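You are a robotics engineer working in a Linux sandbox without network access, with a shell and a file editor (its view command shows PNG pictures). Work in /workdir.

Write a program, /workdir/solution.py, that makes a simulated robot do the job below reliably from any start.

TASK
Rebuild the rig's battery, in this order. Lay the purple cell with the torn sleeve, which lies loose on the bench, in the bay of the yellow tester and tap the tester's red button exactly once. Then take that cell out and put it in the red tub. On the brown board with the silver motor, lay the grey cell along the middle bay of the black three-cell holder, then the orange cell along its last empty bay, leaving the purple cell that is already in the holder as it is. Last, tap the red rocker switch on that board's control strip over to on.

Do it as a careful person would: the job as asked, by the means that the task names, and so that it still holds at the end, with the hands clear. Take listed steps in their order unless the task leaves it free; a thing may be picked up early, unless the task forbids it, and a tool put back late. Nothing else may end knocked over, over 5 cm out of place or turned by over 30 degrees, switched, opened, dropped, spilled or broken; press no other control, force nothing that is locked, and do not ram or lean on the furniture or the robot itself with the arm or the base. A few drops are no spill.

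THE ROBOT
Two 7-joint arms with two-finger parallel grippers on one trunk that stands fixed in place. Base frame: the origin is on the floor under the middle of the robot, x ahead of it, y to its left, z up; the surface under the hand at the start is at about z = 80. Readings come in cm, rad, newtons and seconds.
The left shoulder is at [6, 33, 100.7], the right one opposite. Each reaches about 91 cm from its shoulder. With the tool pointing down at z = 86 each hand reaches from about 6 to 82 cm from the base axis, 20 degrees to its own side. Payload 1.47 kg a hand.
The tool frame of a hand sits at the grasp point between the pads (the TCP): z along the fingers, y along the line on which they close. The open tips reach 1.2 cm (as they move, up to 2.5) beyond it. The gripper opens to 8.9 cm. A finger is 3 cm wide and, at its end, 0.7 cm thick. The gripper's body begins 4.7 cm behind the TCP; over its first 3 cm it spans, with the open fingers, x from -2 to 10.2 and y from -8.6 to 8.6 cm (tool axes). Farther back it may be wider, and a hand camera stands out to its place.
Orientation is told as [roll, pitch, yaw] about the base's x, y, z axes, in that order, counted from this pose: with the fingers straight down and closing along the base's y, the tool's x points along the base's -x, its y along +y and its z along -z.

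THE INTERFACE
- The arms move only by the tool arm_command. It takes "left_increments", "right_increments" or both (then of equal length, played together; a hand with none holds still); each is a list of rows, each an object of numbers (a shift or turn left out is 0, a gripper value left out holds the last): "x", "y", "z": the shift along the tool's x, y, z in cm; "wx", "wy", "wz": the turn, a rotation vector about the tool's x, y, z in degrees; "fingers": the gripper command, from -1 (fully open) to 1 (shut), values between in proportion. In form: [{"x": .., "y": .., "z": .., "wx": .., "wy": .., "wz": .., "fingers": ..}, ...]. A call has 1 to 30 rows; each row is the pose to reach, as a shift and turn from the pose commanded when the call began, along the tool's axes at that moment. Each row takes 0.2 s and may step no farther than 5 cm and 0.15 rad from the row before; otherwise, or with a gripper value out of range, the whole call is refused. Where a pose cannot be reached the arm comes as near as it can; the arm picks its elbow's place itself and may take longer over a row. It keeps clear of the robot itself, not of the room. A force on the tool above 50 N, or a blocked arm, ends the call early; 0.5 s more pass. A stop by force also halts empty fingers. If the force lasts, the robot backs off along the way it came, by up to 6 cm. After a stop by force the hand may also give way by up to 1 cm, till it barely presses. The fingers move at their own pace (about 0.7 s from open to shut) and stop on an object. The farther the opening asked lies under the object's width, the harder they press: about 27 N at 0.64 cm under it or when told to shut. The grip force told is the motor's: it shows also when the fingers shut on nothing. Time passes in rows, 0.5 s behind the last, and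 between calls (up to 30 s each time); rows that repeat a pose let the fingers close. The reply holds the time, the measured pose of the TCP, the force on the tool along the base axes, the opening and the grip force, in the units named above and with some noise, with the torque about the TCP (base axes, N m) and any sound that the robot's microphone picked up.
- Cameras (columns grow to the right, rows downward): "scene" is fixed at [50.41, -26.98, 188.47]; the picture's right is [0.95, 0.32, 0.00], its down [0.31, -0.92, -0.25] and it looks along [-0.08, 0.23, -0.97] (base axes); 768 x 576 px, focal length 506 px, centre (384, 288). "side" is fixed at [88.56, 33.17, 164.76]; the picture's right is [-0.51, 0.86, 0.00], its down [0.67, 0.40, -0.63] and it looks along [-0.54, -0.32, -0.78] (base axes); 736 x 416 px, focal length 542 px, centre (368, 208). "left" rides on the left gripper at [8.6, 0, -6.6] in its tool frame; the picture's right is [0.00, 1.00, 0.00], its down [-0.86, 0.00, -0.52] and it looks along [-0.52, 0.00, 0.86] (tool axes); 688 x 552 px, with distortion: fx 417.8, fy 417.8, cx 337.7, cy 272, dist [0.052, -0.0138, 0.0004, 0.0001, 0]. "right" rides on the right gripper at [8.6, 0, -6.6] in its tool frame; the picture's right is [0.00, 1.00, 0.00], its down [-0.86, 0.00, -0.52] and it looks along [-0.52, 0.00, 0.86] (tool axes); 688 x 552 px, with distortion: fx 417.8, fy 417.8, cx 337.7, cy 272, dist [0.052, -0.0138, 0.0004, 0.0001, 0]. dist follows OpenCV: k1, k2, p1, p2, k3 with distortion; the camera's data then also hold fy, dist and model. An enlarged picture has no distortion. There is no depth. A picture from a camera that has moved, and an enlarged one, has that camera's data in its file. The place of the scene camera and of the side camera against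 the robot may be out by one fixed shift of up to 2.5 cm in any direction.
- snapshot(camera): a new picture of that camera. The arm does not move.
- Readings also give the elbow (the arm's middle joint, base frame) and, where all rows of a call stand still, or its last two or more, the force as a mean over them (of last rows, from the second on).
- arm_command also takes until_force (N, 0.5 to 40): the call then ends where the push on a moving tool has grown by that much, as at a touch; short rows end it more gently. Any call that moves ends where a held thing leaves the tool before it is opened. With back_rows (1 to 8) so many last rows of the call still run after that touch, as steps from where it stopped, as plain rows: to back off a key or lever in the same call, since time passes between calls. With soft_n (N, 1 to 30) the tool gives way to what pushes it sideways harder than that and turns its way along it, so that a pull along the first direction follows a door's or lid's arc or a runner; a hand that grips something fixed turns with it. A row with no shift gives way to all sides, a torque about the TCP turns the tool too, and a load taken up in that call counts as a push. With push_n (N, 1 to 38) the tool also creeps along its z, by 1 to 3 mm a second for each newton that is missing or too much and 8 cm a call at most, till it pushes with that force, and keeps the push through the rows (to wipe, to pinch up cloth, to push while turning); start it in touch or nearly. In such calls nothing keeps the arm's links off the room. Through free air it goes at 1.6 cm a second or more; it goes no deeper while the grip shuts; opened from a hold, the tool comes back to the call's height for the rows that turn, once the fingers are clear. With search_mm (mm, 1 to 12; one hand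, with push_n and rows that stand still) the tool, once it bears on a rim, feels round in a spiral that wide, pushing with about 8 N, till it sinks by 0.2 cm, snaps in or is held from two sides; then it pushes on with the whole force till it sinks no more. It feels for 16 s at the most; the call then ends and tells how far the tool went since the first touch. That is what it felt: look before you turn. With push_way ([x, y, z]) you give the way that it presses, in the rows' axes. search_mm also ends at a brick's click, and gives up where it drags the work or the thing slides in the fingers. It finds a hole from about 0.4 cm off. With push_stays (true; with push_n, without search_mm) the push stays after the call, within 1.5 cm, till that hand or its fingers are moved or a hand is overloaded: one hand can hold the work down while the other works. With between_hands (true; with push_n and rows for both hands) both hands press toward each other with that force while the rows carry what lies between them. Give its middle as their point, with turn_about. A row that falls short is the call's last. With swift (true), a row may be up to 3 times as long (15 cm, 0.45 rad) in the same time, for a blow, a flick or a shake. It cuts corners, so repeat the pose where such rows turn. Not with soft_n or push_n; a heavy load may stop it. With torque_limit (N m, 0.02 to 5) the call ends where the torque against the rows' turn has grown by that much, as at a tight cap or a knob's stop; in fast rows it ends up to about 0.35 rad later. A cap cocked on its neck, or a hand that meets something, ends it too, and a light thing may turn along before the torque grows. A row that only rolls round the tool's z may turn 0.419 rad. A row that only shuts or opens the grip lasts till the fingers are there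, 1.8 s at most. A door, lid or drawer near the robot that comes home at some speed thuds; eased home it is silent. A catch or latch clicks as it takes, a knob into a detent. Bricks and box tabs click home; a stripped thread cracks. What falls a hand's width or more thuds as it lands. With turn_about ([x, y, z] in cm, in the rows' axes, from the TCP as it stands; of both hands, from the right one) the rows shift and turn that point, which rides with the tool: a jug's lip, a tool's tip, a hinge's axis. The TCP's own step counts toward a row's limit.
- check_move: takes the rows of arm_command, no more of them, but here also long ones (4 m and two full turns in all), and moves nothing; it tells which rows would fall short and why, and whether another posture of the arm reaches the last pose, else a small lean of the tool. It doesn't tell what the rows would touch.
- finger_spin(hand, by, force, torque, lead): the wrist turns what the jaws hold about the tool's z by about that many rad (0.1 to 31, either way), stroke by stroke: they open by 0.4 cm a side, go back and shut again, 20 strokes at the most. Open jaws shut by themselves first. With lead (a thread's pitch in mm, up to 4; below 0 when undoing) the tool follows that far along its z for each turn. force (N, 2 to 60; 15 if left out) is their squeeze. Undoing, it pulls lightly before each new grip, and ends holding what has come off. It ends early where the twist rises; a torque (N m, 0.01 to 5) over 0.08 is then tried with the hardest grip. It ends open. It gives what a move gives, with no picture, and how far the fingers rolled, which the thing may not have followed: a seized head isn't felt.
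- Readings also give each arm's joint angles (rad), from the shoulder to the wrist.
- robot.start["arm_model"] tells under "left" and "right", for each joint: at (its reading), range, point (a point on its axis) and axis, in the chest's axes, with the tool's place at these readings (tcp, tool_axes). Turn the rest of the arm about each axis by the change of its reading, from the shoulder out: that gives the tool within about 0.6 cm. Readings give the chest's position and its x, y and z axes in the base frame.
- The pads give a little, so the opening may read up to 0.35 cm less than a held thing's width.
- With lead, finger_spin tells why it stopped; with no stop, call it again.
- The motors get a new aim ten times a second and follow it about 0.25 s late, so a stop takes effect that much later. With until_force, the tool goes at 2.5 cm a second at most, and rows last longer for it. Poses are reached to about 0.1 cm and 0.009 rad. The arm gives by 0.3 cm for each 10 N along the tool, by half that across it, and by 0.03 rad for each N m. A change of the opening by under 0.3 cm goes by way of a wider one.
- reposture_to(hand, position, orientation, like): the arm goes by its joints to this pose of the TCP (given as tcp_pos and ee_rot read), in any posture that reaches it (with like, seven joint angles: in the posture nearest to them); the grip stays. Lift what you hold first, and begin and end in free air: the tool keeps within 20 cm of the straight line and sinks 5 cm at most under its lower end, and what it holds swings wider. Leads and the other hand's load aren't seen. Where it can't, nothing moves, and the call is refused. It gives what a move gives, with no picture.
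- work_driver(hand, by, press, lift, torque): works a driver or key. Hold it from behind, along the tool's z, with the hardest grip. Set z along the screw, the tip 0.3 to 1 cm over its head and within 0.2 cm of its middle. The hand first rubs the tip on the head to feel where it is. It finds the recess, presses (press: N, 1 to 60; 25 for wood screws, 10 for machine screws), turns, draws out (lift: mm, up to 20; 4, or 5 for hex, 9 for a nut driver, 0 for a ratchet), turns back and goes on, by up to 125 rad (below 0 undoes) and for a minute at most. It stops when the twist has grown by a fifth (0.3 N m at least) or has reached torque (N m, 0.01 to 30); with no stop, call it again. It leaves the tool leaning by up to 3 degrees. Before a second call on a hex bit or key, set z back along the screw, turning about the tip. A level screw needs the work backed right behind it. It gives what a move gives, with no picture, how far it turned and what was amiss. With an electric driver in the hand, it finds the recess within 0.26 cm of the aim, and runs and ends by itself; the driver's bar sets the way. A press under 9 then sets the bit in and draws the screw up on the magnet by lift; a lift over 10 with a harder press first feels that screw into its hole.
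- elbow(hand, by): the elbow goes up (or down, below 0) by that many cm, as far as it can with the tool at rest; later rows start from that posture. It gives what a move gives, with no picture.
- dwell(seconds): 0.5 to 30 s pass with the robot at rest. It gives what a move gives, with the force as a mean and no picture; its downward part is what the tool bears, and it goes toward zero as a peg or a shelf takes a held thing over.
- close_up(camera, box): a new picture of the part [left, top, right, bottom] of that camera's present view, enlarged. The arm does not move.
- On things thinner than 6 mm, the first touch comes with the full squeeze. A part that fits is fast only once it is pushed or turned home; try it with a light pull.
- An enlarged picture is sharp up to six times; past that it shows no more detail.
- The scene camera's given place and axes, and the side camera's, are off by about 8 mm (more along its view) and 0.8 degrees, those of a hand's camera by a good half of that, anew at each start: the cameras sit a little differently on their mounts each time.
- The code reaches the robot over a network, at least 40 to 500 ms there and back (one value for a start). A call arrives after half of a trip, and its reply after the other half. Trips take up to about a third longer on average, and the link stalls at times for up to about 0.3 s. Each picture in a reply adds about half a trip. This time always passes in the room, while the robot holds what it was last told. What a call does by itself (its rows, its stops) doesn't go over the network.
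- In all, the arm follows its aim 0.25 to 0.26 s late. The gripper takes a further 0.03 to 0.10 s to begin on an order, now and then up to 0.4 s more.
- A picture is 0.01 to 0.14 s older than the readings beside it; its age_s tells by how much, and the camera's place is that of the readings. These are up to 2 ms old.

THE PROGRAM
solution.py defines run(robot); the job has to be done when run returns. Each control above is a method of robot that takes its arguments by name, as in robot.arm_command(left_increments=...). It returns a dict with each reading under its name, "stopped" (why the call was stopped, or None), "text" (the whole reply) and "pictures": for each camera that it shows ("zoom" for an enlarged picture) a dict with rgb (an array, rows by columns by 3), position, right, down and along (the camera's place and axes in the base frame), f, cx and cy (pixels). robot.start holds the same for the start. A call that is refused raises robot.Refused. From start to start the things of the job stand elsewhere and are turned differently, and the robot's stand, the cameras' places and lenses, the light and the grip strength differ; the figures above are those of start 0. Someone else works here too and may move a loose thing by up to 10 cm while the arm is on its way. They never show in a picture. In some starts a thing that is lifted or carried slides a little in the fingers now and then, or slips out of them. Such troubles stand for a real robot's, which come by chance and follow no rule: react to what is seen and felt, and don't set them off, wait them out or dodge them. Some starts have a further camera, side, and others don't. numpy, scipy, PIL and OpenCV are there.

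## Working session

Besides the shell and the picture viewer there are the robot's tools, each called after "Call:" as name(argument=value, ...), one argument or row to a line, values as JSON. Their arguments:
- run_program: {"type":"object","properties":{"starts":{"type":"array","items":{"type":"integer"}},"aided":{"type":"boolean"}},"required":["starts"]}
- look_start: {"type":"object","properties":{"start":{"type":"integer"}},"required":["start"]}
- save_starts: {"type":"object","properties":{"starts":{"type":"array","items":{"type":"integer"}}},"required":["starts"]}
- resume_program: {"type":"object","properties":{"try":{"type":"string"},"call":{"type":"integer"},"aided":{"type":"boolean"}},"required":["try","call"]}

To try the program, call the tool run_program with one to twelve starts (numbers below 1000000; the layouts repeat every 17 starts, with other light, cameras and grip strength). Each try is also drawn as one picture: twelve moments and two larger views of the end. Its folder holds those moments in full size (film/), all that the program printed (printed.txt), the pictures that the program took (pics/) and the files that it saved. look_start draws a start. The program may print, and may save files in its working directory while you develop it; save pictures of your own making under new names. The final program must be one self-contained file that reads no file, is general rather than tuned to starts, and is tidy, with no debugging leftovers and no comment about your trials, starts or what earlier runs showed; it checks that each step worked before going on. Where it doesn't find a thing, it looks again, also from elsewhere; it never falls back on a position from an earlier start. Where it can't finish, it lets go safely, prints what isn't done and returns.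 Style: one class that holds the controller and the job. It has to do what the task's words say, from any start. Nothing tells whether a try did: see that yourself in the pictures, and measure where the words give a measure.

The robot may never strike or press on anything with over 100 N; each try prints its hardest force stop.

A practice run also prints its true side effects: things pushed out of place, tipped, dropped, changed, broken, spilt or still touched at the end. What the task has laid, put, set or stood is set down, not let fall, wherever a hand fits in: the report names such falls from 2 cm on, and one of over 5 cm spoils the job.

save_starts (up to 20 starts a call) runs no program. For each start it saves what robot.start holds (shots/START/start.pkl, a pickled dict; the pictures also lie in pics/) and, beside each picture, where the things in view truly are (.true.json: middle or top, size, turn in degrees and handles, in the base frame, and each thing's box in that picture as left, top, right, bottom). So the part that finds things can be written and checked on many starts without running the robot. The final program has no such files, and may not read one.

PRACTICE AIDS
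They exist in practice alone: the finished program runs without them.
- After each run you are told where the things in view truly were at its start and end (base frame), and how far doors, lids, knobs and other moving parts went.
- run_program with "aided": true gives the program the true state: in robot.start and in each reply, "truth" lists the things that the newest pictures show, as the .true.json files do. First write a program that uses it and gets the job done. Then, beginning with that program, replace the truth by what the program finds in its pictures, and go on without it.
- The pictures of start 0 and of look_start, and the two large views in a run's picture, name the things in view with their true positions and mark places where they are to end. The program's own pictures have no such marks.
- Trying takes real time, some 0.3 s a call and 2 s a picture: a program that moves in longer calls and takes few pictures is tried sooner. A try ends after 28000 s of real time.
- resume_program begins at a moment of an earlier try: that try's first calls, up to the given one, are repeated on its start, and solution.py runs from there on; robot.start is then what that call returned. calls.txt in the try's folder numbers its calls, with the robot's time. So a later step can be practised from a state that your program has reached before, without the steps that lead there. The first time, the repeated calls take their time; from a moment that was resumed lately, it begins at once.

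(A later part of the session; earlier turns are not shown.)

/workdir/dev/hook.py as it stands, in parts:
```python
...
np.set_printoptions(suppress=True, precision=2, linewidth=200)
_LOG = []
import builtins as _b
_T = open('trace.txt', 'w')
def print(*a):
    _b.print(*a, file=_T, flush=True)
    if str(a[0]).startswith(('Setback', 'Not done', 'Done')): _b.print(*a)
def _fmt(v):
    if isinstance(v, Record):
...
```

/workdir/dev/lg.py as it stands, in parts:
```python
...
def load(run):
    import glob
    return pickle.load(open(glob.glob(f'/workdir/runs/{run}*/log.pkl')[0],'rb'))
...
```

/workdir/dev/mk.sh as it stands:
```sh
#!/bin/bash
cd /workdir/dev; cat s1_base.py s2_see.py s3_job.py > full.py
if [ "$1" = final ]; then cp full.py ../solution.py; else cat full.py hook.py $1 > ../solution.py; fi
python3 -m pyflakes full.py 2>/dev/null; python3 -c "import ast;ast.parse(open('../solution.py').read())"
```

Call:
run_program(
  starts=[0],
  aided=true,
)

```text
start 0: the program ran to its end; ended at 307 s after 153 calls; force stops 0; side effects: none; picture: runs/018_start0/film.png
truly, at the start (base frame, cm): lithium cell with the torn sleeve middle [40.2, 13.4, 80.9], turned -123.0 degrees; tester bay top [48.0, -16.8, 81.3], turned -90.0 degrees; test button middle [44.1, -19.9, 82.3], slid to -0.0 (shut 0.0, open 0.2); spent cell tub middle [35.8, -45.1, 82.0], turned -19.0 degrees; grey lithium cell middle [48.6, 22.0, 80.9], turned 59.0 degrees; centre holder bay top [69.6, -2.8, 80.4], turned -88.0 degrees; orange lithium cell middle [35.0, 30.4, 80.9], turned 76.0 degrees; front holder bay top [67.6, -2.4, 80.4], turned -88.0 degrees; load switch middle [58.8, 20.0, 82.4], turned to -12.0 degrees (shut -12.0, open 12.0); cell tester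 middle [45.4, -17.0, 81.5], turned -90.0 degrees; tester bay spring middle [48.0, -20.2, 82.2], slid to -0.16 (shut -0.2, open 0.1); charge switch middle [58.8, 15.5, 82.4], turned to -12.0 degrees (shut -12.0, open 12.0); speed dial middle [58.8, 10.5, 82.9], turned to 0.0 degrees (shut 0.0, open 240.0); fibreboard offcut middle [58.0, 35.0, 80.1], turned -20.0 degrees; fan test button middle [58.8, 4.8, 82.5], slid to -0.0 (shut 0.0, open 0.2); battery board middle [64.0, 8.5, 82.2], turned -90.0 degrees
truly, at the end (base frame, cm): lithium cell with the torn sleeve middle [36.2, -45.1, 81.1], turned -19.0 degrees; tester bay top [48.0, -17.2, 81.3], turned -92.0 degrees; test button middle [44.0, -20.2, 82.3], slid to -0.0 (shut 0.0, open 0.2); spent cell tub middle [35.8, -45.1, 82.0], turned -19.0 degrees; grey lithium cell middle [69.6, -2.8, 81.4], turned -88.0 degrees; centre holder bay top [69.6, -2.8, 80.4], turned -88.0 degrees; orange lithium cell middle [67.6, -2.4, 81.4], turned 92.0 degrees; front holder bay top [67.6, -2.4, 80.4], turned -88.0 degrees; load switch middle [58.9, 20.0, 82.4], turned to 12.0 degrees (shut -12.0, open 12.0); cap middle [41.5, -70.0, 92.9], turned -90.0 degrees; bottle of rinse water middle [41.5, -70.0, 86.8], turned -90.0 degrees; fibreboard offcut middle [58.0, 35.0, 80.1], turned -20.0 degrees; cell tester middle [45.4, -17.3, 81.5], turned -92.0 degrees; flux cleaning toothbrush middle [32.5, -75.0, 80.8], turned -82.0 degrees; fibreboard mounting pad middle [59.0, -26.5, 80.3], turned -98.0 degrees; wired circuit board middle [66.0, 50.0, 81.0], turned -84.0 degrees
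truly, parts that move: test button slides from 0 (shut) to 2 (open) mm: -0 at the start, -0 to -0 on the way, -0 at the end; load switch turns from -12 (shut) to 12 (open) degrees: -12 at the start, -12 to 12 on the way, 12 at the end; tester bay spring slides from -2 (shut) to 1 (open) mm: -1.6 at the start, -1.6 to 0.8 on the way, -1.6 at the end; charge switch turns from -12 (shut) to 12 (open) degrees: -12 at the start, -12 to -12 on the way, -12 at the end; speed dial turns from 0 (shut) to 240 (open) degrees: 0 at the start, 0 to 0 on the way, 0 at the end; fan test button slides from 0 (shut) to 2 (open) mm: -0 at the start, -0 to -0 on the way, -0 at the end; front holder bay spring slides from -2 (shut) to 1 (open) mm: -1.6 at the start, -1.6 to 0.3 on the way, -0.1 at the end; back holder bay spring slides from -2 (shut) to 1 (open) mm: -0.1 at the start, -0.2 to -0.1 on the way, -0.1 at the end
n tub -> {centre=[ 35.82 -44.99  84.  ] yaw=160.71 score=1.99}
[142s #20 r] home_in tester 0.90 -> {centre=[ 48.01 -17.14  80.  ] yaw=89.29 score=1.54}
[142s #20 r] shows purple -> 1.00
[149s #20 r] touch 2.20 3.00 -> 84.40
        F [-8.7  0.3 20.8] [48.2, -19.39, 84.88] 
[162s #21 r] home_in tub -> {centre=[ 35.8  -45.07  84.  ] yaw=160.82 score=1.99}
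[168s #21 r] touch 2.92 3.00 -> 83.50
[172s #22 r] home_in tub -> {centre=[ 35.85 -45.1   84.  ] yaw=160.97 score=1.99}
[172s #22 r] shows purple -> 0.10
[181s #23 r] look_down_on holder -> {centre=[71.52 -2.21 81.4 ] yaw=92.26 score=2.81 parts=[0.8  0.81 0.86 0.73 0.85]}
[195s #24 l] look_down_on grey cell -> {centre=[48.57 22.06 80.92] yaw=58.36 score=2.97 parts=[0.72 0.19 0.46 0.68 0.82]}
[198s #25 l] home_in grey cell 3.20 -> {centre=[48.62 22.05 80.92] yaw=58.92 score=2.67 parts=[0.27 0.3  0.32 0.62 0.85]}
[203s #25 l] touch 3.20 3.00 -> 82.49
[219s #26 l] home_in holder -> {centre=[71.49 -2.3  81.4 ] yaw=91.96 score=2.54 parts=[0.78 0.58 0.8  0.5  0.78]}
      see_held_cell {centre=[0.61 0.   2.4 ] pitch=-1.31 score=0.60 parts=[0.48 0.5  0.83 0.32 0.88]}
[219s #26 l] measure_grip  -> {centre=[0.61 0.   2.4 ] pitch=-1.31 score=0.60 parts=[0.48 0.5  0.83 0.32 0.88]}
        F [-0.8  1.9  5.2] [69.12, -2.32, 84.27] 
[237s #26 l] touch 3.40 9.00 -> 84.47
[238s #26 l] press 0.00 -> 0.00
[247s #27 l] look_down_on orange cell -> {centre=[35.01 30.39 80.92] yaw=76.31 score=2.97 parts=[0.56 0.54 0.74 0.49 0.77]}
[249s #28 l] home_in orange cell 3.20 -> {centre=[35.   30.37 80.92] yaw=75.98 score=2.93 parts=[0.53 0.46 0.75 0.62 0.71]}
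[254s #28 l] touch 3.20 3.00 -> 82.49
[265s #29 l] home_in holder -> {centre=[71.58 -2.37 81.4 ] yaw=92.75 score=2.56 parts=[0.7  0.66 0.76 0.55 0.77]}
      see_held_cell {centre=[-0.7   0.    2.43] pitch=-1.31 score=0.63 parts=[0.58 0.59 0.68 0.77 0.52]}
[265s #29 l] measure_grip  -> {centre=[-0.7   0.    2.43] pitch=-1.31 score=0.63 parts=[0.58 0.59 0.68 0.77 0.52]}
        F [1.4 2.  6.9] [67.5, -3.1, 84.47] 
[282s #29 l] touch 3.40 9.00 -> 84.52
[282s #29 l] press 0.00 -> 0.01
[286s #30 l] look_down_on rocker -> {centre=[58.81 19.96 82.55] yaw=0.00 score=1.00}
[293s #31 l] home_in rocker 0.00 -> {centre=[58.79 20.03 82.55] yaw=180.00 score=0.95}
      lamp_is_lit False
        F [ 0.6 -0.1  0.9] [59.65, 20.07, 87.31] ['heard: click']
[301s #31 l] tap  -> 0.12
[303s #32 l] home_in rocker -> {centre=[58.89 20.01 82.55] yaw=180.00 score=0.73}
      lamp_is_lit True
Done.
cpu 27
```

```bash
cd /workdir/dev; python3 - <<'E'
s=open('hook.py').read()
s=s.replace("_LOG = []\n","""_LOG = []
import builtins as _b
_T = open('trace.txt', 'w')
def print(*a):
    _b.print(*a, file=_T, flush=True)
    if str(a[0]).startswith(('Setback', 'Not done', 'Done')): _b.print(*a)
""",1)
open('hook.py','w').write(s)
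E
./mk.sh; cat > q.py <<'E'
import pickle,sys,glob,numpy as np
np.set_printoptions(suppress=True, precision=2, linewidth=200)
Q=pickle.load(open(glob.glob(f'/workdir/runs/{sys.argv[1]}*/q.pkl')[0],'rb'))
a,b=(float(x) for x in sys.argv[2:4]) if len(sys.argv)>2 else (0,1e9)
for t,h,q,p,e,F,tx in Q:
    if a<=t<=b: print(f'{t:.0f}',h[0],q,p,e,F,[l for l in tx.split('\n') if ':' not in l[:24]][:2] if tx else '')
E
python3 q.py 018 | awk 'NR%4==1' | cut -c1-170
```

```text
15 r [-0.22 -0.15  0.5   2.09  0.08  1.18  1.82] [ 47.5  -19.46  99.88] [  6.56 -30.58 130.57] [-0.3 -0.7  0. ] 
29 l [-0.03  0.44  0.99  2.   -0.7   0.52  0.48] [ 43.91 -14.57  92.3 ] [ 21.09  29.12 126.23] [ 0.4 -0.5  0. ] 
44 l [-2.46  0.86  2.49  2.22 -0.47  1.66  1.74] [ 34.    44.03 108.08] [ -7.2   47.52 122.98] [-0.8 -0.5 -0.4] 
58 r [ 0.24 -0.05  0.17  2.23  0.01  0.96 -1.37] [ 46.11 -15.04  92.49] [  9.22 -31.12 130.02] [0.5 0.3 0.5] 
77 l [-1.96  0.21  2.48  2.42 -0.16  0.9   1.61] [40.44 13.99 89.97] [  7.93  36.15 129.88] [-0.1 -0.7 -0.6] 
84 l [-1.88  0.03  2.38  2.5  -0.04  0.66  1.52] [40.63 14.1  83.15] [ 10.41  31.11 130.08] [-0.3 -0.5 -0.2] 
94 l [-1.93 -0.67  2.64  1.48  0.54  0.96 -1.03] [ 47.98 -17.49  87.74] [ 16.19  13.49 120.8 ] [ 0.  -0.2 -0.7] 
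102 l [-1.91 -0.82  2.6   1.32  0.47  1.1  -0.94] [ 48.15 -17.61  84.65] [ 16.59  11.02 117.62] [-0.1  0.  -0.5] 
109 l [-1.91 -0.81  2.59  1.3   0.43  1.14 -0.92] [ 48.1  -16.81  85.41] [ 16.45  11.1  117.98] [1.2 0.5 0.2] ["left joints allow a turn about the tool's z of: [2.269, -4
123 r [ 0.1  -0.14  0.15  2.29  0.03  0.98 -0.79] [ 46.36 -22.45  93.22] [  7.14 -32.25 130.19] [ 0.1  0.7 -1. ] 
129 r [ 0.15 -0.06  0.18  2.45  0.01  0.75 -1.24] [ 44.04 -19.95  85.94] [  9.34 -31.65 130.35] [-0.3  0.5  1.2] 
139 r [-0.09 -0.58 -0.2   2.45 -0.12  1.25 -1.78] [ 35.67 -43.23 100.15] [ -5.82 -33.38 128.11] [-0.5  0.4  0.1] 
146 r [ 0.17  0.07  0.16  2.29 -0.01  0.78 -1.23] [ 48.   -18.61  86.11] [ 12.53 -30.98 129.7 ] [ 0.2  0.  -0.4] 
154 r [ 0.04  0.06  0.17  2.37  0.47  0.69 -1.72] [ 48.2  -19.39  84.88] [ 13.06 -31.75 129.56] [-8.7  0.3 20.8] 
163 r [-0.38 -0.43 -0.    2.73 -0.01  0.85 -0.04] [ 34.51 -44.64  87.92] [ -0.8  -30.18 129.42] [-0.6  0.4 -0.7] 
170 r [-0.37 -0.48 -0.01  2.7  -0.    0.92 -0.05] [ 34.54 -44.57  90.02] [ -2.55 -29.7  128.95] [-0.6 -0.4  0.1] 
195 l [-2.18  0.31  2.44  2.18 -0.21  1.22  1.93] [ 45.76  25.62 100.19] [  5.72  39.04 129.81] [ 0.7 -0.2 -0.3] 
204 l [-2.04 -0.17  2.3   2.33  0.19  0.71  1.15] [48.28 21.53 83.15] [ 13.3   27.34 129.12] [ 0.8  0.  -0.6] 
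209 l [-1.96 -0.02  2.23  2.29  0.02  0.84  1.28] [48.25 21.48 88.05] [ 11.18  31.16 129.69] [-0.3  0.2 -0.5] 
220 l [-2.29 -1.02  2.6   0.93  0.18  1.16 -1.05] [68.84 -2.31 86.82] [ 25.82  13.93 112.33] [-0.1  0.6 -0.7] 
227 l [-2.29 -0.94  2.64  1.15  0.29  0.93 -1.11] [69.12 -2.32 84.27] [ 25.31  14.85 114.19] [-0.8  1.9  5.2] 
233 l [-2.3  -0.9   2.66  1.13  0.26  0.97 -1.1 ] [69.1  -2.35 86.93] [ 25.05  15.38 114.96] [-0.8  0.5  0. ] 
247 l [-2.24  0.9   2.59  2.55 -0.43  1.42 -0.93] [32.54 29.11 99.84] [ -4.46  50.5  122.47] [-0.2  0.   0.7] 
255 l [-2.12  0.61  2.14  2.81 -0.7   0.84 -1.18] [34.86 29.73 83.07] [  2.1   47.64 126.46] [ 0.2 -0.1  0.7] 
263 l [-1.78 -0.58  2.31  1.71  0.48  1.06 -1.45] [50.69 -3.04 87.9 ] [ 13.92  15.14 123.42] [ 0.2  0.  -0.4] 
269 l [-2.15 -0.92  2.42  1.29  0.77  0.93 -1.37] [67.2 -3.2 85. ] [ 23.04  13.56 115.12] [-0.2 -0.3 -0.1] 
276 l [-2.16 -0.98  2.37  1.11  0.61  1.09 -1.23] [67.61 -3.16 87.1 ] [ 23.56  12.72 113.72] [0.5 0.2 0.3] 
282 l [-2.14 -0.97  2.35  1.15  0.61  1.1  -1.25] [67.08 -2.42 86.99] [ 23.07  12.81 114.07] [ 0.1  0.  -0.2] 
295 l [-1.89 -0.96  1.75  1.75  0.98  1.32  1.25] [59.94 20.17 87.83] [ 18.43  11.28 116.56] [ 0.4  0.3 -0.4] 
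301 l [-1.87 -0.96  1.75  1.77  0.99  1.31  1.25] [59.65 20.07 87.31] [ 18.25  11.03 116.57] [ 0.6 -0.1  0.9] ["left joints allow a turn about the tool's z of: [4.712, -1
```

Call:
run_program(
  starts=[1,2,3,4,5,6],
  aided=true,
)

```text
start 1: the program ran to its end; ended at 326 s after 155 calls; force stops 0; side effects: none; picture: runs/019_start1/film.png
truly, at the start (base frame, cm): lithium cell with the torn sleeve middle [60.9, -13.6, 80.9], turned 68.0 degrees; tester bay top [53.0, -11.8, 81.3], turned -90.0 degrees; test button middle [49.1, -14.9, 82.3], slid to -0.0 (shut 0.0, open 0.2); spent cell tub middle [64.5, -36.4, 82.0], turned -152.0 degrees; grey lithium cell middle [51.7, 26.1, 80.9], turned 82.0 degrees; centre holder bay top [74.6, 2.2, 80.4], turned -88.0 degrees; orange lithium cell middle [39.7, -4.2, 80.9], turned 54.0 degrees; front holder bay top [72.6, 2.6, 80.4], turned -88.0 degrees; load switch middle [63.8, 25.0, 82.4], turned to -12.0 degrees (shut -12.0, open 12.0); tester bay spring middle [53.0, -15.2, 82.2], slid to -0.16 (shut -0.2, open 0.1); cell tester middle [50.4, -12.0, 81.5], turned -90.0 degrees; speed dial middle [63.8, 15.5, 82.9], turned to 0.0 degrees (shut 0.0, open 240.0); fan test button middle [63.8, 9.8, 82.5], slid to -0.0 (shut 0.0, open 0.2); charge switch middle [63.8, 20.5, 82.4], turned to -12.0 degrees (shut -12.0, open 12.0)
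truly, at the end (base frame, cm): lithium cell with the torn sleeve middle [65.0, -36.2, 81.1], turned 28.0 degrees; tester bay top [52.7, -12.0, 81.3], turned -92.0 degrees; test button middle [48.8, -15.0, 82.3], slid to -0.0 (shut 0.0, open 0.2); spent cell tub middle [64.5, -36.4, 82.0], turned -152.0 degrees; grey lithium cell middle [74.6, 2.2, 81.4], turned -88.0 degrees; centre holder bay top [74.6, 2.2, 80.4], turned -88.0 degrees; orange lithium cell middle [72.6, 2.6, 81.4], turned 92.0 degrees; front holder bay top [72.6, 2.6, 80.4], turned -88.0 degrees; load switch middle [63.8, 25.0, 82.4], turned to 12.0 degrees (shut -12.0, open 12.0); cap middle [46.5, -65.0, 92.9], turned -90.0 degrees; bottle of rinse water middle [46.5, -65.0, 86.8], turned -90.0 degrees; flux cleaning toothbrush middle [37.5, -70.0, 80.8], turned -82.0 degrees; fibreboard offcut middle [63.0, 40.0, 80.1], turned -20.0 degrees; lab beaker middle [48.0, -75.5, 84.7], turned -90.0 degrees; cell tester middle [50.2, -12.1, 81.5], turned -92.0 degrees
truly, parts that move: test button slides from 0 (shut) to 2 (open) mm: -0 at the start, -0 to -0 on the way, -0 at the end; load switch turns from -12 (shut) to 12 (open) degrees: -12 at the start, -12 to 12 on the way, 12 at the end; tester bay spring slides from -2 (shut) to 1 (open) mm: -1.6 at the start, -1.6 to 1 on the way, -1.6 at the end; speed dial turns from 0 (shut) to 240 (open) degrees: 0 at the start, 0 to 0 on the way, 0 at the end; fan test button slides from 0 (shut) to 2 (open) mm: -0 at the start, -0 to -0 on the way, -0 at the end; charge switch turns from -12 (shut) to 12 (open) degrees: -12 at the start, -12 to -12 on the way, -12 at the end; front holder bay spring slides from -2 (shut) to 1 (open) mm: -1.6 at the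 start, -1.6 to -0.1 on the way, -0.1 at the end; centre holder bay spring slides from -2 (shut) to 1 (open) mm: -1.6 at the start, -1.6 to -0.1 on the way, -0.1 at the end
Done.

start 2: the program ran to its end; ended at 648 s after 360 calls; force stops 0; side effects: none; picture: runs/019_start2/film.png
truly, at the start (base frame, cm): lithium cell with the torn sleeve middle [38.5, 5.1, 80.9], turned -58.0 degrees; tester bay top [53.0, -11.8, 81.3], turned -90.0 degrees; test button middle [49.1, -14.9, 82.3], slid to -0.0 (shut 0.0, open 0.2); spent cell tub middle [66.2, -43.3, 82.0], turned 92.0 degrees; grey lithium cell middle [34.2, 23.7, 80.9], turned -48.0 degrees; centre holder bay top [74.6, 2.2, 80.4], turned -88.0 degrees; orange lithium cell middle [53.6, 6.8, 80.9], turned -39.0 degrees; front holder bay top [72.6, 2.6, 80.4], turned -88.0 degrees; load switch middle [63.8, 25.0, 82.4], turned to -12.0 degrees (shut -12.0, open 12.0); charge switch middle [63.8, 20.5, 82.4], turned to -12.0 degrees (shut -12.0, open 12.0); speed dial middle [63.8, 15.5, 82.9], turned to 0.0 degrees (shut 0.0, open 240.0); cell tester middle [50.4, -12.0, 81.5], turned -90.0 degrees; tester bay spring middle [53.0, -15.2, 82.2], slid to -0.16 (shut -0.2, open 0.1); fan test button middle [63.8, 9.8, 82.5], slid to -0.0 (shut 0.0, open 0.2); battery board middle [69.0, 13.5, 82.2], turned -90.0 degrees; fibreboard offcut middle [63.0, 40.0, 80.1], turned -20.0 degrees
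truly, at the end (base frame, cm): lithium cell with the torn sleeve middle [66.3, -43.8, 81.1], turned -88.0 degrees; tester bay top [53.1, -12.1, 81.3], turned -92.0 degrees; test button middle [49.1, -15.0, 82.3], slid to -0.0 (shut 0.0, open 0.2); spent cell tub middle [66.2, -43.3, 82.0], turned 92.0 degrees; grey lithium cell middle [74.8, 2.3, 81.4], turned -87.0 degrees; centre holder bay top [74.7, 2.3, 80.4], turned -87.0 degrees; orange lithium cell middle [72.7, 2.7, 81.4], turned 93.0 degrees; front holder bay top [72.7, 2.7, 80.4], turned -87.0 degrees; load switch middle [63.9, 25.0, 82.4], turned to 12.0 degrees (shut -12.0, open 12.0); cap middle [46.5, -65.0, 92.9], turned -90.0 degrees; bottle of rinse water middle [46.5, -65.0, 86.8], turned -90.0 degrees; flux cleaning toothbrush middle [37.5, -70.0, 80.8], turned -82.0 degrees; fibreboard offcut middle [63.0, 40.0, 80.1], turned -20.0 degrees; lab beaker middle [48.0, -75.5, 84.7], turned -90.0 degrees; cell tester middle [50.6, -12.2, 81.5], turned -92.0 degrees
truly, parts that move: test button slides from 0 (shut) to 2 (open) mm: -0 at the start, -0 to -0 on the way, -0 at the end; load switch turns from -12 (shut) to 12 (open) degrees: -12 at the start, -12 to 12 on the way, 12 at the end; charge switch turns from -12 (shut) to 12 (open) degrees: -12 at the start, -12 to -12 on the way, -12 at the end; speed dial turns from 0 (shut) to 240 (open) degrees: 0 at the start, 0 to 0 on the way, 0 at the end; tester bay spring slides from -2 (shut) to 1 (open) mm: -1.6 at the start, -1.6 to 0.2 on the way, -1.6 at the end; fan test button slides from 0 (shut) to 2 (open) mm: -0 at the start, -0 to -0 on the way, -0 at the end; front holder bay spring slides from -2 (shut) to 1 (open) mm: -1.6 at the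 start, -1.6 to -0.1 on the way, -0.1 at the end; back holder bay spring slides from -2 (shut) to 1 (open) mm: -0.1 at the start, -0.2 to -0.1 on the way, -0.1 at the end
Setback: lost sight of the tester
Setback: lost sight of the tester
Setback: lost sight of the tester
Setback: lost sight of the tester
Setback: lost sight of the tester
Setback: lost sight of the tester
Done.

start 3: the program ran to its end; ended at 387 s after 166 calls; force stops 0; side effects: none; picture: runs/019_start3/film.png
truly, at the start (base frame, cm): lithium cell with the torn sleeve middle [54.3, -8.9, 80.9], turned 138.0 degrees; tester bay top [43.0, -11.8, 81.3], turned -90.0 degrees; test button middle [39.1, -14.9, 82.3], slid to -0.0 (shut 0.0, open 0.2); spent cell tub middle [31.2, -29.6, 82.0], turned 19.0 degrees; grey lithium cell middle [33.4, -6.6, 80.9], turned 86.0 degrees; centre holder bay top [64.6, 2.2, 80.4], turned -88.0 degrees; orange lithium cell middle [34.9, 36.1, 80.9], turned -153.0 degrees; front holder bay top [62.6, 2.6, 80.4], turned -88.0 degrees; load switch middle [53.8, 25.0, 82.4], turned to -12.0 degrees (shut -12.0, open 12.0); tester bay spring middle [43.0, -15.2, 82.2], slid to -0.16 (shut -0.2, open 0.1); cell tester middle [40.4, -12.0, 81.5], turned -90.0 degrees; speed dial middle [53.8, 15.5, 82.9], turned to 0.0 degrees (shut 0.0, open 240.0); charge switch middle [53.8, 20.5, 82.4], turned to -12.0 degrees (shut -12.0, open 12.0); fibreboard mounting pad middle [54.0, -21.5, 80.3], turned -98.0 degrees; fan test button middle [53.8, 9.8, 82.5], slid to -0.0 (shut 0.0, open 0.2); battery board middle [59.0, 13.5, 82.2], turned -90.0 degrees
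truly, at the end (base frame, cm): lithium cell with the torn sleeve middle [31.5, -29.4, 81.1], turned 18.0 degrees; tester bay top [42.9, -11.8, 81.3], turned -91.0 degrees; test button middle [38.9, -14.9, 82.3], slid to -0.0 (shut 0.0, open 0.2); spent cell tub middle [31.2, -29.6, 82.0], turned 19.0 degrees; grey lithium cell middle [64.6, 2.2, 81.4], turned -88.0 degrees; centre holder bay top [64.6, 2.2, 80.4], turned -88.0 degrees; orange lithium cell middle [62.6, 2.6, 81.4], turned 92.0 degrees; front holder bay top [62.6, 2.6, 80.4], turned -88.0 degrees; load switch middle [53.8, 25.0, 82.4], turned to 12.0 degrees (shut -12.0, open 12.0); bottle of rinse water middle [36.5, -65.0, 86.8], turned -90.0 degrees; fibreboard offcut middle [53.0, 40.0, 80.1], turned -20.0 degrees; flux cleaning toothbrush middle [27.5, -70.0, 80.8], turned -82.0 degrees; fibreboard offcut middle [60.0, 38.8, 80.1], turned 20.0 degrees; lab beaker middle [38.0, -75.5, 84.7], turned -90.0 degrees; charge switch middle [53.8, 20.5, 82.4], turned to -12.0 degrees (shut -12.0, open 12.0); heatproof board middle [61.0, 54.0, 80.2], turned -90.0 degrees
truly, parts that move: test button slides from 0 (shut) to 2 (open) mm: -0 at the start, -0 to -0 on the way, -0 at the end; load switch turns from -12 (shut) to 12 (open) degrees: -12 at the start, -12 to 12 on the way, 12 at the end; tester bay spring slides from -2 (shut) to 1 (open) mm: -1.6 at the start, -1.6 to 0.8 on the way, -1.6 at the end; speed dial turns from 0 (shut) to 240 (open) degrees: 0 at the start, 0 to 0 on the way, 0 at the end; charge switch turns from -12 (shut) to 12 (open) degrees: -12 at the start, -12 to -12 on the way, -12 at the end; fan test button slides from 0 (shut) to 2 (open) mm: -0 at the start, -0 to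 -0 on the way, -0 at the end; front holder bay spring slides from -2 (shut) to 1 (open) mm: -1.6 at the start, -1.6 to -0.1 on the way, -0.1 at the end; centre holder bay spring slides from -2 (shut) to 1 (open) mm: -1.6 at the start, -1.6 to 0.1 on the way, -0.1 at the end
Done.

start 4: the program ran to its end; ended at 336 s after 154 calls; force stops 0; side effects: none; picture: runs/019_start4/film.png
truly, at the start (base frame, cm): lithium cell with the torn sleeve middle [40.3, -14.4, 80.9], turned 22.0 degrees; tester bay top [53.0, -16.8, 81.3], turned -90.0 degrees; test button middle [49.1, -19.9, 82.3], slid to -0.0 (shut 0.0, open 0.2); spent cell tub middle [53.7, -39.5, 82.0], turned 136.0 degrees; grey lithium cell middle [52.7, 18.5, 80.9], turned -90.0 degrees; centre holder bay top [74.6, -2.8, 80.4], turned -88.0 degrees; orange lithium cell middle [59.9, 29.5, 80.9], turned -5.0 degrees; front holder bay top [72.6, -2.4, 80.4], turned -88.0 degrees; load switch middle [63.8, 20.0, 82.4], turned to -12.0 degrees (shut -12.0, open 12.0); cell tester middle [50.4, -17.0, 81.5], turned -90.0 degrees; tester bay spring middle [53.0, -20.2, 82.2], slid to -0.16 (shut -0.2, open 0.1); speed dial middle [63.8, 10.5, 82.9], turned to 0.0 degrees (shut 0.0, open 240.0); charge switch middle [63.8, 15.5, 82.4], turned to -12.0 degrees (shut -12.0, open 12.0); fan test button middle [63.8, 4.8, 82.5], slid to -0.0 (shut 0.0, open 0.2); fibreboard mounting pad middle [64.0, -26.5, 80.3], turned -98.0 degrees; battery board middle [69.0, 8.5, 82.2], turned -90.0 degrees
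truly, at the end (base frame, cm): lithium cell with the torn sleeve middle [40.4, -14.5, 80.9], turned 22.0 degrees; tester bay top [53.0, -16.8, 81.3], turned -90.0 degrees; test button middle [49.1, -19.9, 82.3], slid to -0.0 (shut 0.0, open 0.2); spent cell tub middle [53.7, -39.5, 82.0], turned 136.0 degrees; grey lithium cell middle [52.7, 18.5, 80.9], turned -90.0 degrees; centre holder bay top [74.6, -2.8, 80.4], turned -88.0 degrees; orange lithium cell middle [59.9, 29.5, 80.9], turned -5.0 degrees; front holder bay top [72.6, -2.4, 80.4], turned -88.0 degrees; load switch middle [63.8, 20.0, 82.4], turned to -12.0 degrees (shut -12.0, open 12.0); cap middle [46.5, -70.0, 92.9], turned -90.0 degrees; bottle of rinse water middle [46.5, -70.0, 86.8], turned -90.0 degrees; tester bay spring middle [53.0, -20.2, 82.2], slid to -0.16 (shut -0.2, open 0.1); flux cleaning toothbrush middle [37.5, -75.0, 80.8], turned -82.0 degrees; fibreboard offcut middle [63.0, 35.0, 80.1], turned -20.0 degrees; cell tester middle [50.4, -17.0, 81.5], turned -90.0 degrees; fibreboard mounting pad middle [64.0, -26.5, 80.3], turned -98.0 degrees
truly, parts that move: test button slides from 0 (shut) to 2 (open) mm: -0 at the start, -0 to -0 on the way, -0 at the end; load switch turns from -12 (shut) to 12 (open) degrees: -12 at the start, -12 to -12 on the way, -12 at the end; tester bay spring slides from -2 (shut) to 1 (open) mm: -1.6 at the start, -1.6 to -1.6 on the way, -1.6 at the end; speed dial turns from 0 (shut) to 240 (open) degrees: 0 at the start, 0 to 0 on the way, 0 at the end; charge switch turns from -12 (shut) to 12 (open) degrees: -12 at the start, -12 to -12 on the way, -12 at the end; fan test button slides from 0 (shut) to 2 (open) mm: -0 at the start, -0 to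 -0 on the way, -0 at the end; centre holder bay spring slides from -2 (shut) to 1 (open) mm: -1.6 at the start, -1.6 to -1.6 on the way, -1.6 at the end; front holder bay spring slides from -2 (shut) to 1 (open) mm: -1.6 at the start, -1.6 to -1.6 on the way, -1.6 at the end
Setback: the purple cell lies badly in the fingers
Setback: the purple cell lies badly in the fingers
Setback: the purple cell lies badly in the fingers
Setback: the purple cell lies badly in the fingers
Setback: the purple cell lies badly in the fingers
Setback: the purple cell lies badly in the fingers
Setback: the purple cell lies badly in the fingers
Not done: lay the torn cell in the tester; tap the tester's button; put the torn cell in the tub; lay the grey cell in the middle bay; lay the orange cell in the last bay; switch the rocker on

start 5: the program ran to its end; ended at 372 s after 162 calls; force stops 0; side effects: cell was pushed out of place; picture: runs/019_start5/film.png
truly, at the start (base frame, cm): lithium cell with the torn sleeve middle [22.7, 24.6, 80.9], turned -88.0 degrees; tester bay top [43.0, -6.8, 81.3], turned -90.0 degrees; test button middle [39.1, -9.9, 82.3], slid to -0.0 (shut 0.0, open 0.2); spent cell tub middle [33.8, -22.0, 82.0], turned -158.0 degrees; grey lithium cell middle [29.8, -7.6, 80.9], turned -96.0 degrees; centre holder bay top [64.6, 7.2, 80.4], turned -88.0 degrees; orange lithium cell middle [36.7, 32.2, 80.9], turned 30.0 degrees; front holder bay top [62.6, 7.6, 80.4], turned -88.0 degrees; load switch middle [53.8, 30.0, 82.4], turned to -12.0 degrees (shut -12.0, open 12.0); tester bay spring middle [43.0, -10.2, 82.2], slid to -0.16 (shut -0.2, open 0.1); cell tester middle [40.4, -7.0, 81.5], turned -90.0 degrees; charge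 switch middle [53.8, 25.5, 82.4], turned to -12.0 degrees (shut -12.0, open 12.0); speed dial middle [53.8, 20.5, 82.9], turned to 0.0 degrees (shut 0.0, open 240.0); fan test button middle [53.8, 14.8, 82.5], slid to -0.0 (shut 0.0, open 0.2); fibreboard mounting pad middle [54.0, -16.5, 80.3], turned -98.0 degrees; battery board middle [59.0, 18.5, 82.2], turned -90.0 degrees
truly, at the end (base frame, cm): lithium cell with the torn sleeve middle [22.7, 24.6, 80.9], turned -88.0 degrees; tester bay top [43.0, -6.8, 81.3], turned -90.0 degrees; test button middle [39.1, -9.9, 82.3], slid to -0.0 (shut 0.0, open 0.2); spent cell tub middle [33.8, -22.0, 82.0], turned -158.0 degrees; grey lithium cell middle [29.8, -7.6, 80.9], turned -96.0 degrees; centre holder bay top [65.6, 7.3, 80.4], turned -81.0 degrees; orange lithium cell middle [36.7, 32.2, 80.9], turned 30.0 degrees; front holder bay top [63.6, 7.4, 80.4], turned -81.0 degrees; load switch middle [52.3, 28.7, 82.4], turned to -12.0 degrees (shut -12.0, open 12.0); fibreboard offcut middle [53.0, 45.0, 80.1], turned -20.0 degrees; charge switch middle [52.8, 24.2, 82.4], turned to -12.0 degrees (shut -12.0, open 12.0); fibreboard offcut middle [60.0, 43.8, 80.1], turned 20.0 degrees; speed dial middle [53.4, 19.2, 82.9], turned to 0.0 degrees (shut 0.0, open 240.0); heatproof board middle [61.0, 59.0, 80.2], turned -90.0 degrees; green lithium cell middle [65.6, -48.7, 81.1], turned 90.0 degrees; wired circuit board middle [61.0, 60.0, 81.0], turned -84.0 degrees
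truly, parts that move: test button slides from 0 (shut) to 2 (open) mm: -0 at the start, -0 to -0 on the way, -0 at the end; load switch turns from -12 (shut) to 12 (open) degrees: -12 at the start, -12 to -12 on the way, -12 at the end; tester bay spring slides from -2 (shut) to 1 (open) mm: -1.6 at the start, -1.6 to -1.6 on the way, -1.6 at the end; charge switch turns from -12 (shut) to 12 (open) degrees: -12 at the start, -12 to -12 on the way, -12 at the end; speed dial turns from 0 (shut) to 240 (open) degrees: 0 at the start, 0 to 0 on the way, 0 at the end; fan test button slides from 0 (shut) to 2 (open) mm: -0 at the start, -0 to -0 on the way, -0 at the end; glue gun trigger turns from 0 (shut) to 16 (open) degrees: -0 at the start, -0 to -0 on the way, -0 at the end; front holder bay spring slides from -2 (shut) to 1 (open) mm: -1.6 at the start, -1.6 to -1.6 on the way, -1.6 at the end
Setback: the left arm stopped: stopped in row 3 (left hand): the held thing left the tool; the commanded pose is now the measured one
Setback: the purple cell slipped out of the fingers
Setback: lost sight of the purple cell
Setback: the purple cell is nowhere to be seen
Setback: the fingers did not close on a cell
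Setback: the fingers met something beside the purple cell
Setback: the fingers met something beside the purple cell
Setback: the fingers met something beside the purple cell
Not done: lay the torn cell in the tester; tap the tester's button; put the torn cell in the tub; lay the grey cell in the middle bay; lay the orange cell in the last bay; switch the rocker on

start 6: the program ran to its end; ended at 368 s after 167 calls; force stops 0; side effects: none; picture: runs/019_start6/film.png
truly, at the start (base frame, cm): lithium cell with the torn sleeve middle [41.9, 1.5, 80.9], turned -123.0 degrees; tester bay top [48.0, -11.8, 81.3], turned -90.0 degrees; test button middle [44.1, -14.9, 82.3], slid to -0.0 (shut 0.0, open 0.2); spent cell tub middle [37.6, -41.9, 82.0], turned 92.0 degrees; grey lithium cell middle [44.2, 29.3, 80.9], turned -88.0 degrees; centre holder bay top [69.6, 2.2, 80.4], turned -88.0 degrees; orange lithium cell middle [36.9, -7.0, 80.9], turned -84.0 degrees; front holder bay top [67.6, 2.6, 80.4], turned -88.0 degrees; load switch middle [58.8, 25.0, 82.4], turned to -12.0 degrees (shut -12.0, open 12.0); charge switch middle [58.8, 20.5, 82.4], turned to -12.0 degrees (shut -12.0, open 12.0); speed dial middle [58.8, 15.5, 82.9], turned to 0.0 degrees (shut 0.0, open 240.0); fan test button middle [58.8, 9.8, 82.5], slid to -0.0 (shut 0.0, open 0.2); tester bay spring middle [48.0, -15.2, 82.2], slid to -0.16 (shut -0.2, open 0.1); cell tester middle [45.4, -12.0, 81.5], turned -90.0 degrees; battery board middle [64.0, 13.5, 82.2], turned -90.0 degrees; red motor wire middle [65.7, 9.3, 83.8]
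truly, at the end (base frame, cm): lithium cell with the torn sleeve middle [37.8, -42.1, 81.1], turned -87.0 degrees; tester bay top [48.1, -11.9, 81.3], turned -91.0 degrees; test button middle [44.1, -15.0, 82.3], slid to -0.0 (shut 0.0, open 0.2); spent cell tub middle [37.6, -41.9, 82.0], turned 92.0 degrees; grey lithium cell middle [69.6, 2.2, 81.4], turned -88.0 degrees; centre holder bay top [69.6, 2.2, 80.4], turned -88.0 degrees; orange lithium cell middle [67.6, 2.6, 81.4], turned 92.0 degrees; front holder bay top [67.6, 2.6, 80.4], turned -88.0 degrees; load switch middle [58.8, 25.0, 82.4], turned to 12.0 degrees (shut -12.0, open 12.0); bottle of rinse water middle [41.5, -65.0, 86.8], turned -90.0 degrees; flux cleaning toothbrush middle [32.5, -70.0, 80.8], turned -82.0 degrees; fibreboard offcut middle [58.0, 40.0, 80.1], turned -20.0 degrees; fibreboard offcut middle [65.0, 38.8, 80.1], turned 20.0 degrees; charge switch middle [58.8, 20.5, 82.4], turned to -12.0 degrees (shut -12.0, open 12.0); heatproof board middle [66.0, 54.0, 80.2], turned -90.0 degrees; cell tester middle [45.5, -12.1, 81.5], turned -91.0 degrees
truly, parts that move: test button slides from 0 (shut) to 2 (open) mm: -0 at the start, -0 to -0 on the way, -0 at the end; load switch turns from -12 (shut) to 12 (open) degrees: -12 at the start, -12 to 12 on the way, 12 at the end; charge switch turns from -12 (shut) to 12 (open) degrees: -12 at the start, -12 to -12 on the way, -12 at the end; speed dial turns from 0 (shut) to 240 (open) degrees: 0 at the start, 0 to 0 on the way, 0 at the end; fan test button slides from 0 (shut) to 2 (open) mm: -0 at the start, -0 to -0 on the way, -0 at the end; tester bay spring slides from -2 (shut) to 1 (open) mm: -1.6 at the start, -1.6 to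 0.2 on the way, -1.6 at the end; front holder bay spring slides from -2 (shut) to 1 (open) mm: -1.6 at the start, -1.6 to -1.6 on the way, -1.6 at the end; back holder bay spring slides from -2 (shut) to 1 (open) mm: -0.1 at the start, -0.2 to -0.1 on the way, -0.1 at the end
Done.
```

```bash
cd /workdir/runs; echo S5; cut -c1-200 019_start5/trace.txt | head -40; echo S4; cut -c1-200 019_start4/trace.txt | sed -n 6,26p; echo S2; cut -c1-200 019_start2/trace.txt | head -60
```

```text
S5
[17s #5 r] look_down_on tester -> {centre=[42.65 -6.59 80.  ] yaw=90.44 score=1.38}
[26s #6 l] home_in tester 8.90 -> {centre=[43.22 -6.59 80.  ] yaw=89.86 score=1.55}
[31s #7 l] home_in tester 8.90 -> {centre=[43.31 -7.11 80.  ] yaw=89.86 score=1.77}
[34s #8 l] home_in tester 8.90 -> {centre=[43.37 -7.2  80.  ] yaw=89.58 score=1.37}
[38s #9 l] home_in tester 8.90 -> {centre=[42.83 -7.4  80.  ] yaw=90.00 score=1.69}
      camera_mount (array([0.08, 0.32, 0.38]), array([-0.11,  0.28,  0.02]), '{centre=[42.99 -6.98 80.  ] yaw=89.94}', 0.91)
[52s #10 r] home_in tester 8.90 -> {centre=[42.57 -6.99 80.  ] yaw=89.86 score=1.16}
[56s #11 r] home_in tester 8.90 -> {centre=[42.96 -7.44 80.  ] yaw=90.15 score=1.39}
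[59s #12 r] home_in tester 8.90 -> {centre=[42.91 -7.46 80.  ] yaw=90.30 score=1.51}
[63s #13 r] home_in tester 8.90 -> {centre=[43.45 -7.15 80.  ] yaw=90.44 score=1.42}
      camera_mount (array([-0.21, -0.29, -0.66]), array([ 0.02, -0.23, -0.01]), '{centre=[42.99 -6.96 80.  ] yaw=90.16}', 0.92)
[80s #14 l] look_down_on purple cell -> None
[86s #15 l] look_down_on purple cell -> {centre=[66.54  6.61 80.92] yaw=-87.71 score=2.42 parts=[0.63 0.6  0.64 0.42 0.74]}
[97s #17 l] home_in purple cell 3.20 -> {centre=[66.53  8.21 80.92] yaw=94.91 score=1.88 parts=[0.49 0.56 0.7  0.49 0.54]}
[102s #17 l] touch 3.20 3.00 -> 82.90
Setback: the left arm stopped: stopped in row 3 (left hand): the held thing left the tool; the commanded pose is now the measured one
Setback: the purple cell slipped out of the fingers
[129s #18 l] look_down_on purple cell -> {centre=[67.6   6.87 80.92] yaw=-81.19 score=2.72 parts=[0.64 0.52 0.66 0.52 0.62]}
[135s #20 l] look_down_on purple cell -> {centre=[67.47  6.92 80.92] yaw=-83.81 score=2.70 parts=[0.67 0.58 0.7  0.52 0.58]}
[140s #22 l] look_down_on purple cell -> {centre=[67.56  6.89 80.92] yaw=-80.86 score=2.75 parts=[0.63 0.58 0.69 0.5  0.65]}
[145s #24 l] look_down_on purple cell -> {centre=[67.46  7.14 80.92] yaw=-83.15 score=2.73 parts=[0.68 0.58 0.75 0.44 0.63]}
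[150s #26 l] look_down_on purple cell -> {centre=[67.49  7.1  80.92] yaw=-82.50 score=2.75 parts=[0.67 0.59 0.76 0.46 0.63]}
Setback: lost sight of the purple cell
[166s #27 l] look_down_on purple cell -> None
[171s #28 l] look_down_on purple cell -> None
Setback: the purple cell is nowhere to be seen
[260s #41 l] look_down_on purple cell -> None
[265s #42 l] look_down_on purple cell -> {centre=[67.51  6.83 80.92] yaw=-82.50 score=2.45 parts=[0.61 0.57 0.61 0.45 0.73]}
[277s #44 l] home_in purple cell 3.20 -> {centre=[67.42  8.44 80.92] yaw=99.46 score=1.87 parts=[0.51 0.53 0.69 0.38 0.59]}
[282s #44 l] touch 3.20 3.00 -> 82.92
Setback: the fingers did not close on a cell
[304s #45 l] home_in purple cell 3.20 -> {centre=[67.49  8.48 80.92] yaw=101.43 score=1.83 parts=[0.55 0.53 0.72 0.39 0.51]}
[309s #45 l] touch 3.20 3.00 -> 83.06
Setback: the fingers met something beside the purple cell
[327s #47 l] look_down_on purple cell -> {centre=[67.52  8.3  80.92] yaw=100.77 score=1.95 parts=[0.6  0.66 0.72 0.4  0.59]}
[332s #49 l] look_down_on purple cell -> {centre=[67.5   8.3  80.92] yaw=100.77 score=1.95 parts=[0.58 0.67 0.74 0.45 0.6 ]}
[337s #51 l] look_down_on purple cell -> {centre=[67.46  8.3  80.92] yaw=97.50 score=1.90 parts=[0.52 0.71 0.74 0.46 0.52]}
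[340s #52 l] home_in purple cell 3.20 -> {centre=[67.41  8.47 80.92] yaw=99.35 score=1.89 parts=[0.45 0.62 0.69 0.4  0.58]}
[344s #52 l] touch 3.20 3.00 -> 83.05
Setback: the fingers met something beside the purple cell
S4
      camera_mount (array([ 0.35,  0.07, -0.22]), array([-0.51,  0.08,  0.23]), '{centre=[ 53.02 -17.01  80.  ] yaw=89.87}', 0.91)
[53s #10 r] home_in tester 8.90 -> {centre=[ 52.54 -17.27  80.  ] yaw=90.44 score=1.18}
[57s #11 r] home_in tester 8.90 -> {centre=[ 53.19 -17.61  80.  ] yaw=89.86 score=1.43}
[60s #12 r] home_in tester 8.90 -> {centre=[ 53.2  -17.59  80.  ] yaw=90.30 score=1.46}
[64s #13 r] home_in tester 8.90 -> {centre=[ 53.59 -16.99  80.  ] yaw=90.44 score=1.44}
      camera_mount (array([-0.44,  0.03, -0.5 ]), array([ 0.14, -0.35, -0.22]), '{centre=[ 52.99 -17.02  80.  ] yaw=90.31}', 0.96)
[73s #14 r] look_down_on purple cell -> {centre=[ 40.08 -13.99  80.92] yaw=22.50 score=2.83 parts=[0.44 0.55 0.68 0.56 0.57]}
[78s #15 r] home_in purple cell 3.20 -> {centre=[ 40.27 -14.38  80.92] yaw=21.85 score=2.89 parts=[0.42 0.38 0.57 0.64 0.72]}
[83s #15 r] touch 3.20 3.00 -> 82.49
[92s #16 r] home_in tester -> {centre=[ 52.95 -17.01  80.  ] yaw=90.44 score=1.29}
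      see_held_cell {centre=[0.4  0.   2.55] pitch=2.95 score=0.60 parts=[0.52 0.56 0.5  0.69 0.75]}
Setback: the purple cell lies badly in the fingers
[100s #16 r] touch 2.92 3.00 -> 83.11
[115s #17 r] home_in purple cell 3.20 -> {centre=[ 40.43 -14.85  80.92] yaw=21.98 score=2.96 parts=[0.52 0.39 0.59 0.61 0.78]}
[120s #17 r] touch 3.20 3.00 -> 82.48
[131s #19 r] look_down_on tester -> {centre=[ 53.03 -17.06  80.  ] yaw=90.44 score=1.60}
[134s #20 r] home_in tester -> {centre=[ 52.94 -17.01  80.  ] yaw=90.15 score=1.38}
      see_held_cell {centre=[0.43 0.   2.57] pitch=2.62 score=0.61 parts=[0.48 0.55 0.49 0.68 0.82]}
Setback: the purple cell lies badly in the fingers
[143s #20 r] touch 2.92 3.00 -> 83.23
[157s #21 r] home_in purple cell 3.20 -> {centre=[ 40.47 -14.87  80.92] yaw=21.85 score=2.97 parts=[0.5  0.4  0.59 0.63 0.79]}
S2
[16s #5 r] look_down_on tester -> {centre=[ 52.53 -12.05  80.  ] yaw=90.44 score=1.47}
[26s #6 l] home_in tester 8.90 -> {centre=[ 52.5  -12.07  80.  ] yaw=90.44 score=1.51}
[32s #8 l] look_down_on tester -> {centre=[ 52.9  -11.44  80.  ] yaw=91.01 score=1.36}
[37s #10 l] look_down_on tester -> {centre=[ 52.9 -11.5  80. ] yaw=90.44 score=1.29}
[42s #12 l] look_down_on tester -> {centre=[ 52.89 -11.48  80.  ] yaw=90.44 score=1.33}
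[44s #13 l] home_in tester 8.90 -> {centre=[ 52.97 -11.53  80.  ] yaw=90.44 score=1.29}
[48s #15 l] look_down_on tester -> {centre=[ 52.9  -11.46  80.  ] yaw=90.57 score=1.36}
[53s #17 l] look_down_on tester -> {centre=[ 52.89 -11.51  80.  ] yaw=89.86 score=1.35}
[57s #19 l] look_down_on tester -> {centre=[ 52.89 -11.45  80.  ] yaw=90.44 score=1.28}
[61s #21 l] look_down_on tester -> {centre=[ 52.94 -11.51  80.  ] yaw=90.44 score=1.37}
Setback: lost sight of the tester
[73s #22 r] look_down_on tester -> {centre=[ 52.48 -12.17  80.  ] yaw=90.00 score=1.51}
[82s #23 l] home_in tester 8.90 -> {centre=[ 52.49 -12.11  80.  ] yaw=90.44 score=1.48}
[87s #24 l] home_in tester 8.90 -> {centre=[ 52.93 -11.56  80.  ] yaw=90.44 score=1.28}
[91s #26 l] look_down_on tester -> {centre=[ 52.93 -11.5   80.  ] yaw=90.44 score=1.30}
[95s #28 l] look_down_on tester -> {centre=[ 52.92 -11.45  80.  ] yaw=91.01 score=1.32}
[100s #30 l] look_down_on tester -> {centre=[ 52.92 -11.47  80.  ] yaw=90.44 score=1.34}
[104s #32 l] look_down_on tester -> {centre=[ 52.91 -11.48  80.  ] yaw=90.44 score=1.35}
Setback: lost sight of the tester
[116s #33 r] look_down_on tester -> {centre=[ 52.51 -12.1   80.  ] yaw=90.57 score=1.50}
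[125s #34 l] home_in tester 8.90 -> {centre=[ 52.52 -12.08  80.  ] yaw=90.44 score=1.46}
[132s #36 l] look_down_on tester -> {centre=[ 52.94 -11.48  80.  ] yaw=90.44 score=1.28}
[136s #38 l] look_down_on tester -> {centre=[ 52.93 -11.49  80.  ] yaw=90.44 score=1.35}
[141s #40 l] look_down_on tester -> {centre=[ 52.93 -11.49  80.  ] yaw=90.44 score=1.27}
[146s #42 l] look_down_on tester -> {centre=[ 52.92 -11.47  80.  ] yaw=90.44 score=1.27}
Setback: lost sight of the tester
[157s #43 r] look_down_on tester -> {centre=[ 52.5  -12.13  80.  ] yaw=90.32 score=1.53}
[167s #44 l] home_in tester 8.90 -> {centre=[ 52.51 -12.1   80.  ] yaw=90.44 score=1.50}
[171s #45 l] home_in tester 8.90 -> {centre=[ 52.95 -11.54  80.  ] yaw=90.44 score=1.28}
[176s #47 l] look_down_on tester -> {centre=[ 52.9  -11.48  80.  ] yaw=90.44 score=1.27}
[180s #49 l] look_down_on tester -> {centre=[ 52.89 -11.47  80.  ] yaw=90.44 score=1.32}
[184s #51 l] look_down_on tester -> {centre=[ 52.91 -11.47  80.  ] yaw=90.44 score=1.25}
[188s #53 l] look_down_on tester -> {centre=[ 52.86 -11.53  80.  ] yaw=89.86 score=1.34}
Setback: lost sight of the tester
[200s #54 r] look_down_on tester -> {centre=[ 52.5 -12.1  80. ] yaw=90.57 score=1.59}
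[209s #55 l] home_in tester 8.90 -> {centre=[ 52.52 -12.08  80.  ] yaw=90.44 score=1.47}
[216s #57 l] look_down_on tester -> {centre=[ 52.89 -11.49  80.  ] yaw=90.44 score=1.37}
[218s #58 l] home_in tester 8.90 -> {centre=[ 52.97 -11.53  80.  ] yaw=90.44 score=1.32}
[223s #60 l] look_down_on tester -> {centre=[ 52.96 -11.47  80.  ] yaw=90.44 score=1.27}
[227s #62 l] look_down_on tester -> {centre=[ 52.92 -11.48  80.  ] yaw=90.44 score=1.34}
[231s #64 l] look_down_on tester -> {centre=[ 52.91 -11.48  80.  ] yaw=90.44 score=1.24}
[235s #66 l] look_down_on tester -> {centre=[ 52.95 -11.45  80.  ] yaw=91.01 score=1.35}
Setback: lost sight of the tester
[247s #67 r] look_down_on tester -> {centre=[ 52.48 -12.08  80.  ] yaw=90.44 score=1.43}
[256s #68 l] home_in tester 8.90 -> {centre=[ 52.57 -12.06  80.  ] yaw=91.01 score=1.50}
[263s #70 l] look_down_on tester -> {centre=[ 52.92 -11.52  80.  ] yaw=90.44 score=1.27}
[268s #72 l] look_down_on tester -> {centre=[ 52.88 -11.5   80.  ] yaw=90.44 score=1.31}
[270s #73 l] home_in tester 8.90 -> {centre=[ 52.96 -11.55  80.  ] yaw=90.44 score=1.28}
[275s #75 l] look_down_on tester -> {centre=[ 52.89 -11.49  80.  ] yaw=90.44 score=1.30}
[279s #77 l] look_down_on tester -> {centre=[ 52.91 -11.49  80.  ] yaw=90.44 score=1.29}
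[283s #79 l] look_down_on tester -> {centre=[ 52.94 -11.44  80.  ] yaw=91.01 score=1.30}
[287s #81 l] look_down_on tester -> {centre=[ 52.91 -11.47  80.  ] yaw=90.44 score=1.26}
Setback: lost sight of the tester
[299s #82 r] look_down_on tester -> {centre=[ 52.48 -12.08  80.  ] yaw=90.44 score=1.44}
[309s #83 l] home_in tester 8.90 -> {centre=[ 52.53 -12.07  80.  ] yaw=90.44 score=1.45}
[315s #85 l] look_down_on tester -> {centre=[ 52.93 -11.47  80.  ] yaw=90.44 score=1.26}
[320s #87 l] look_down_on tester -> {centre=[ 52.88 -11.48  80.  ] yaw=90.44 score=1.34}
[322s #88 l] home_in tester 8.90 -> {centre=[ 52.98 -11.52  80.  ] yaw=90.44 score=1.34}
[325s #89 l] home_in tester 8.90 -> {centre=[ 52.86 -11.54  80.  ] yaw=89.73 score=1.18}
[329s #90 l] home_in tester 8.90 -> {centre=[ 53.49 -11.72  80.  ] yaw=90.57 score=1.28}
```

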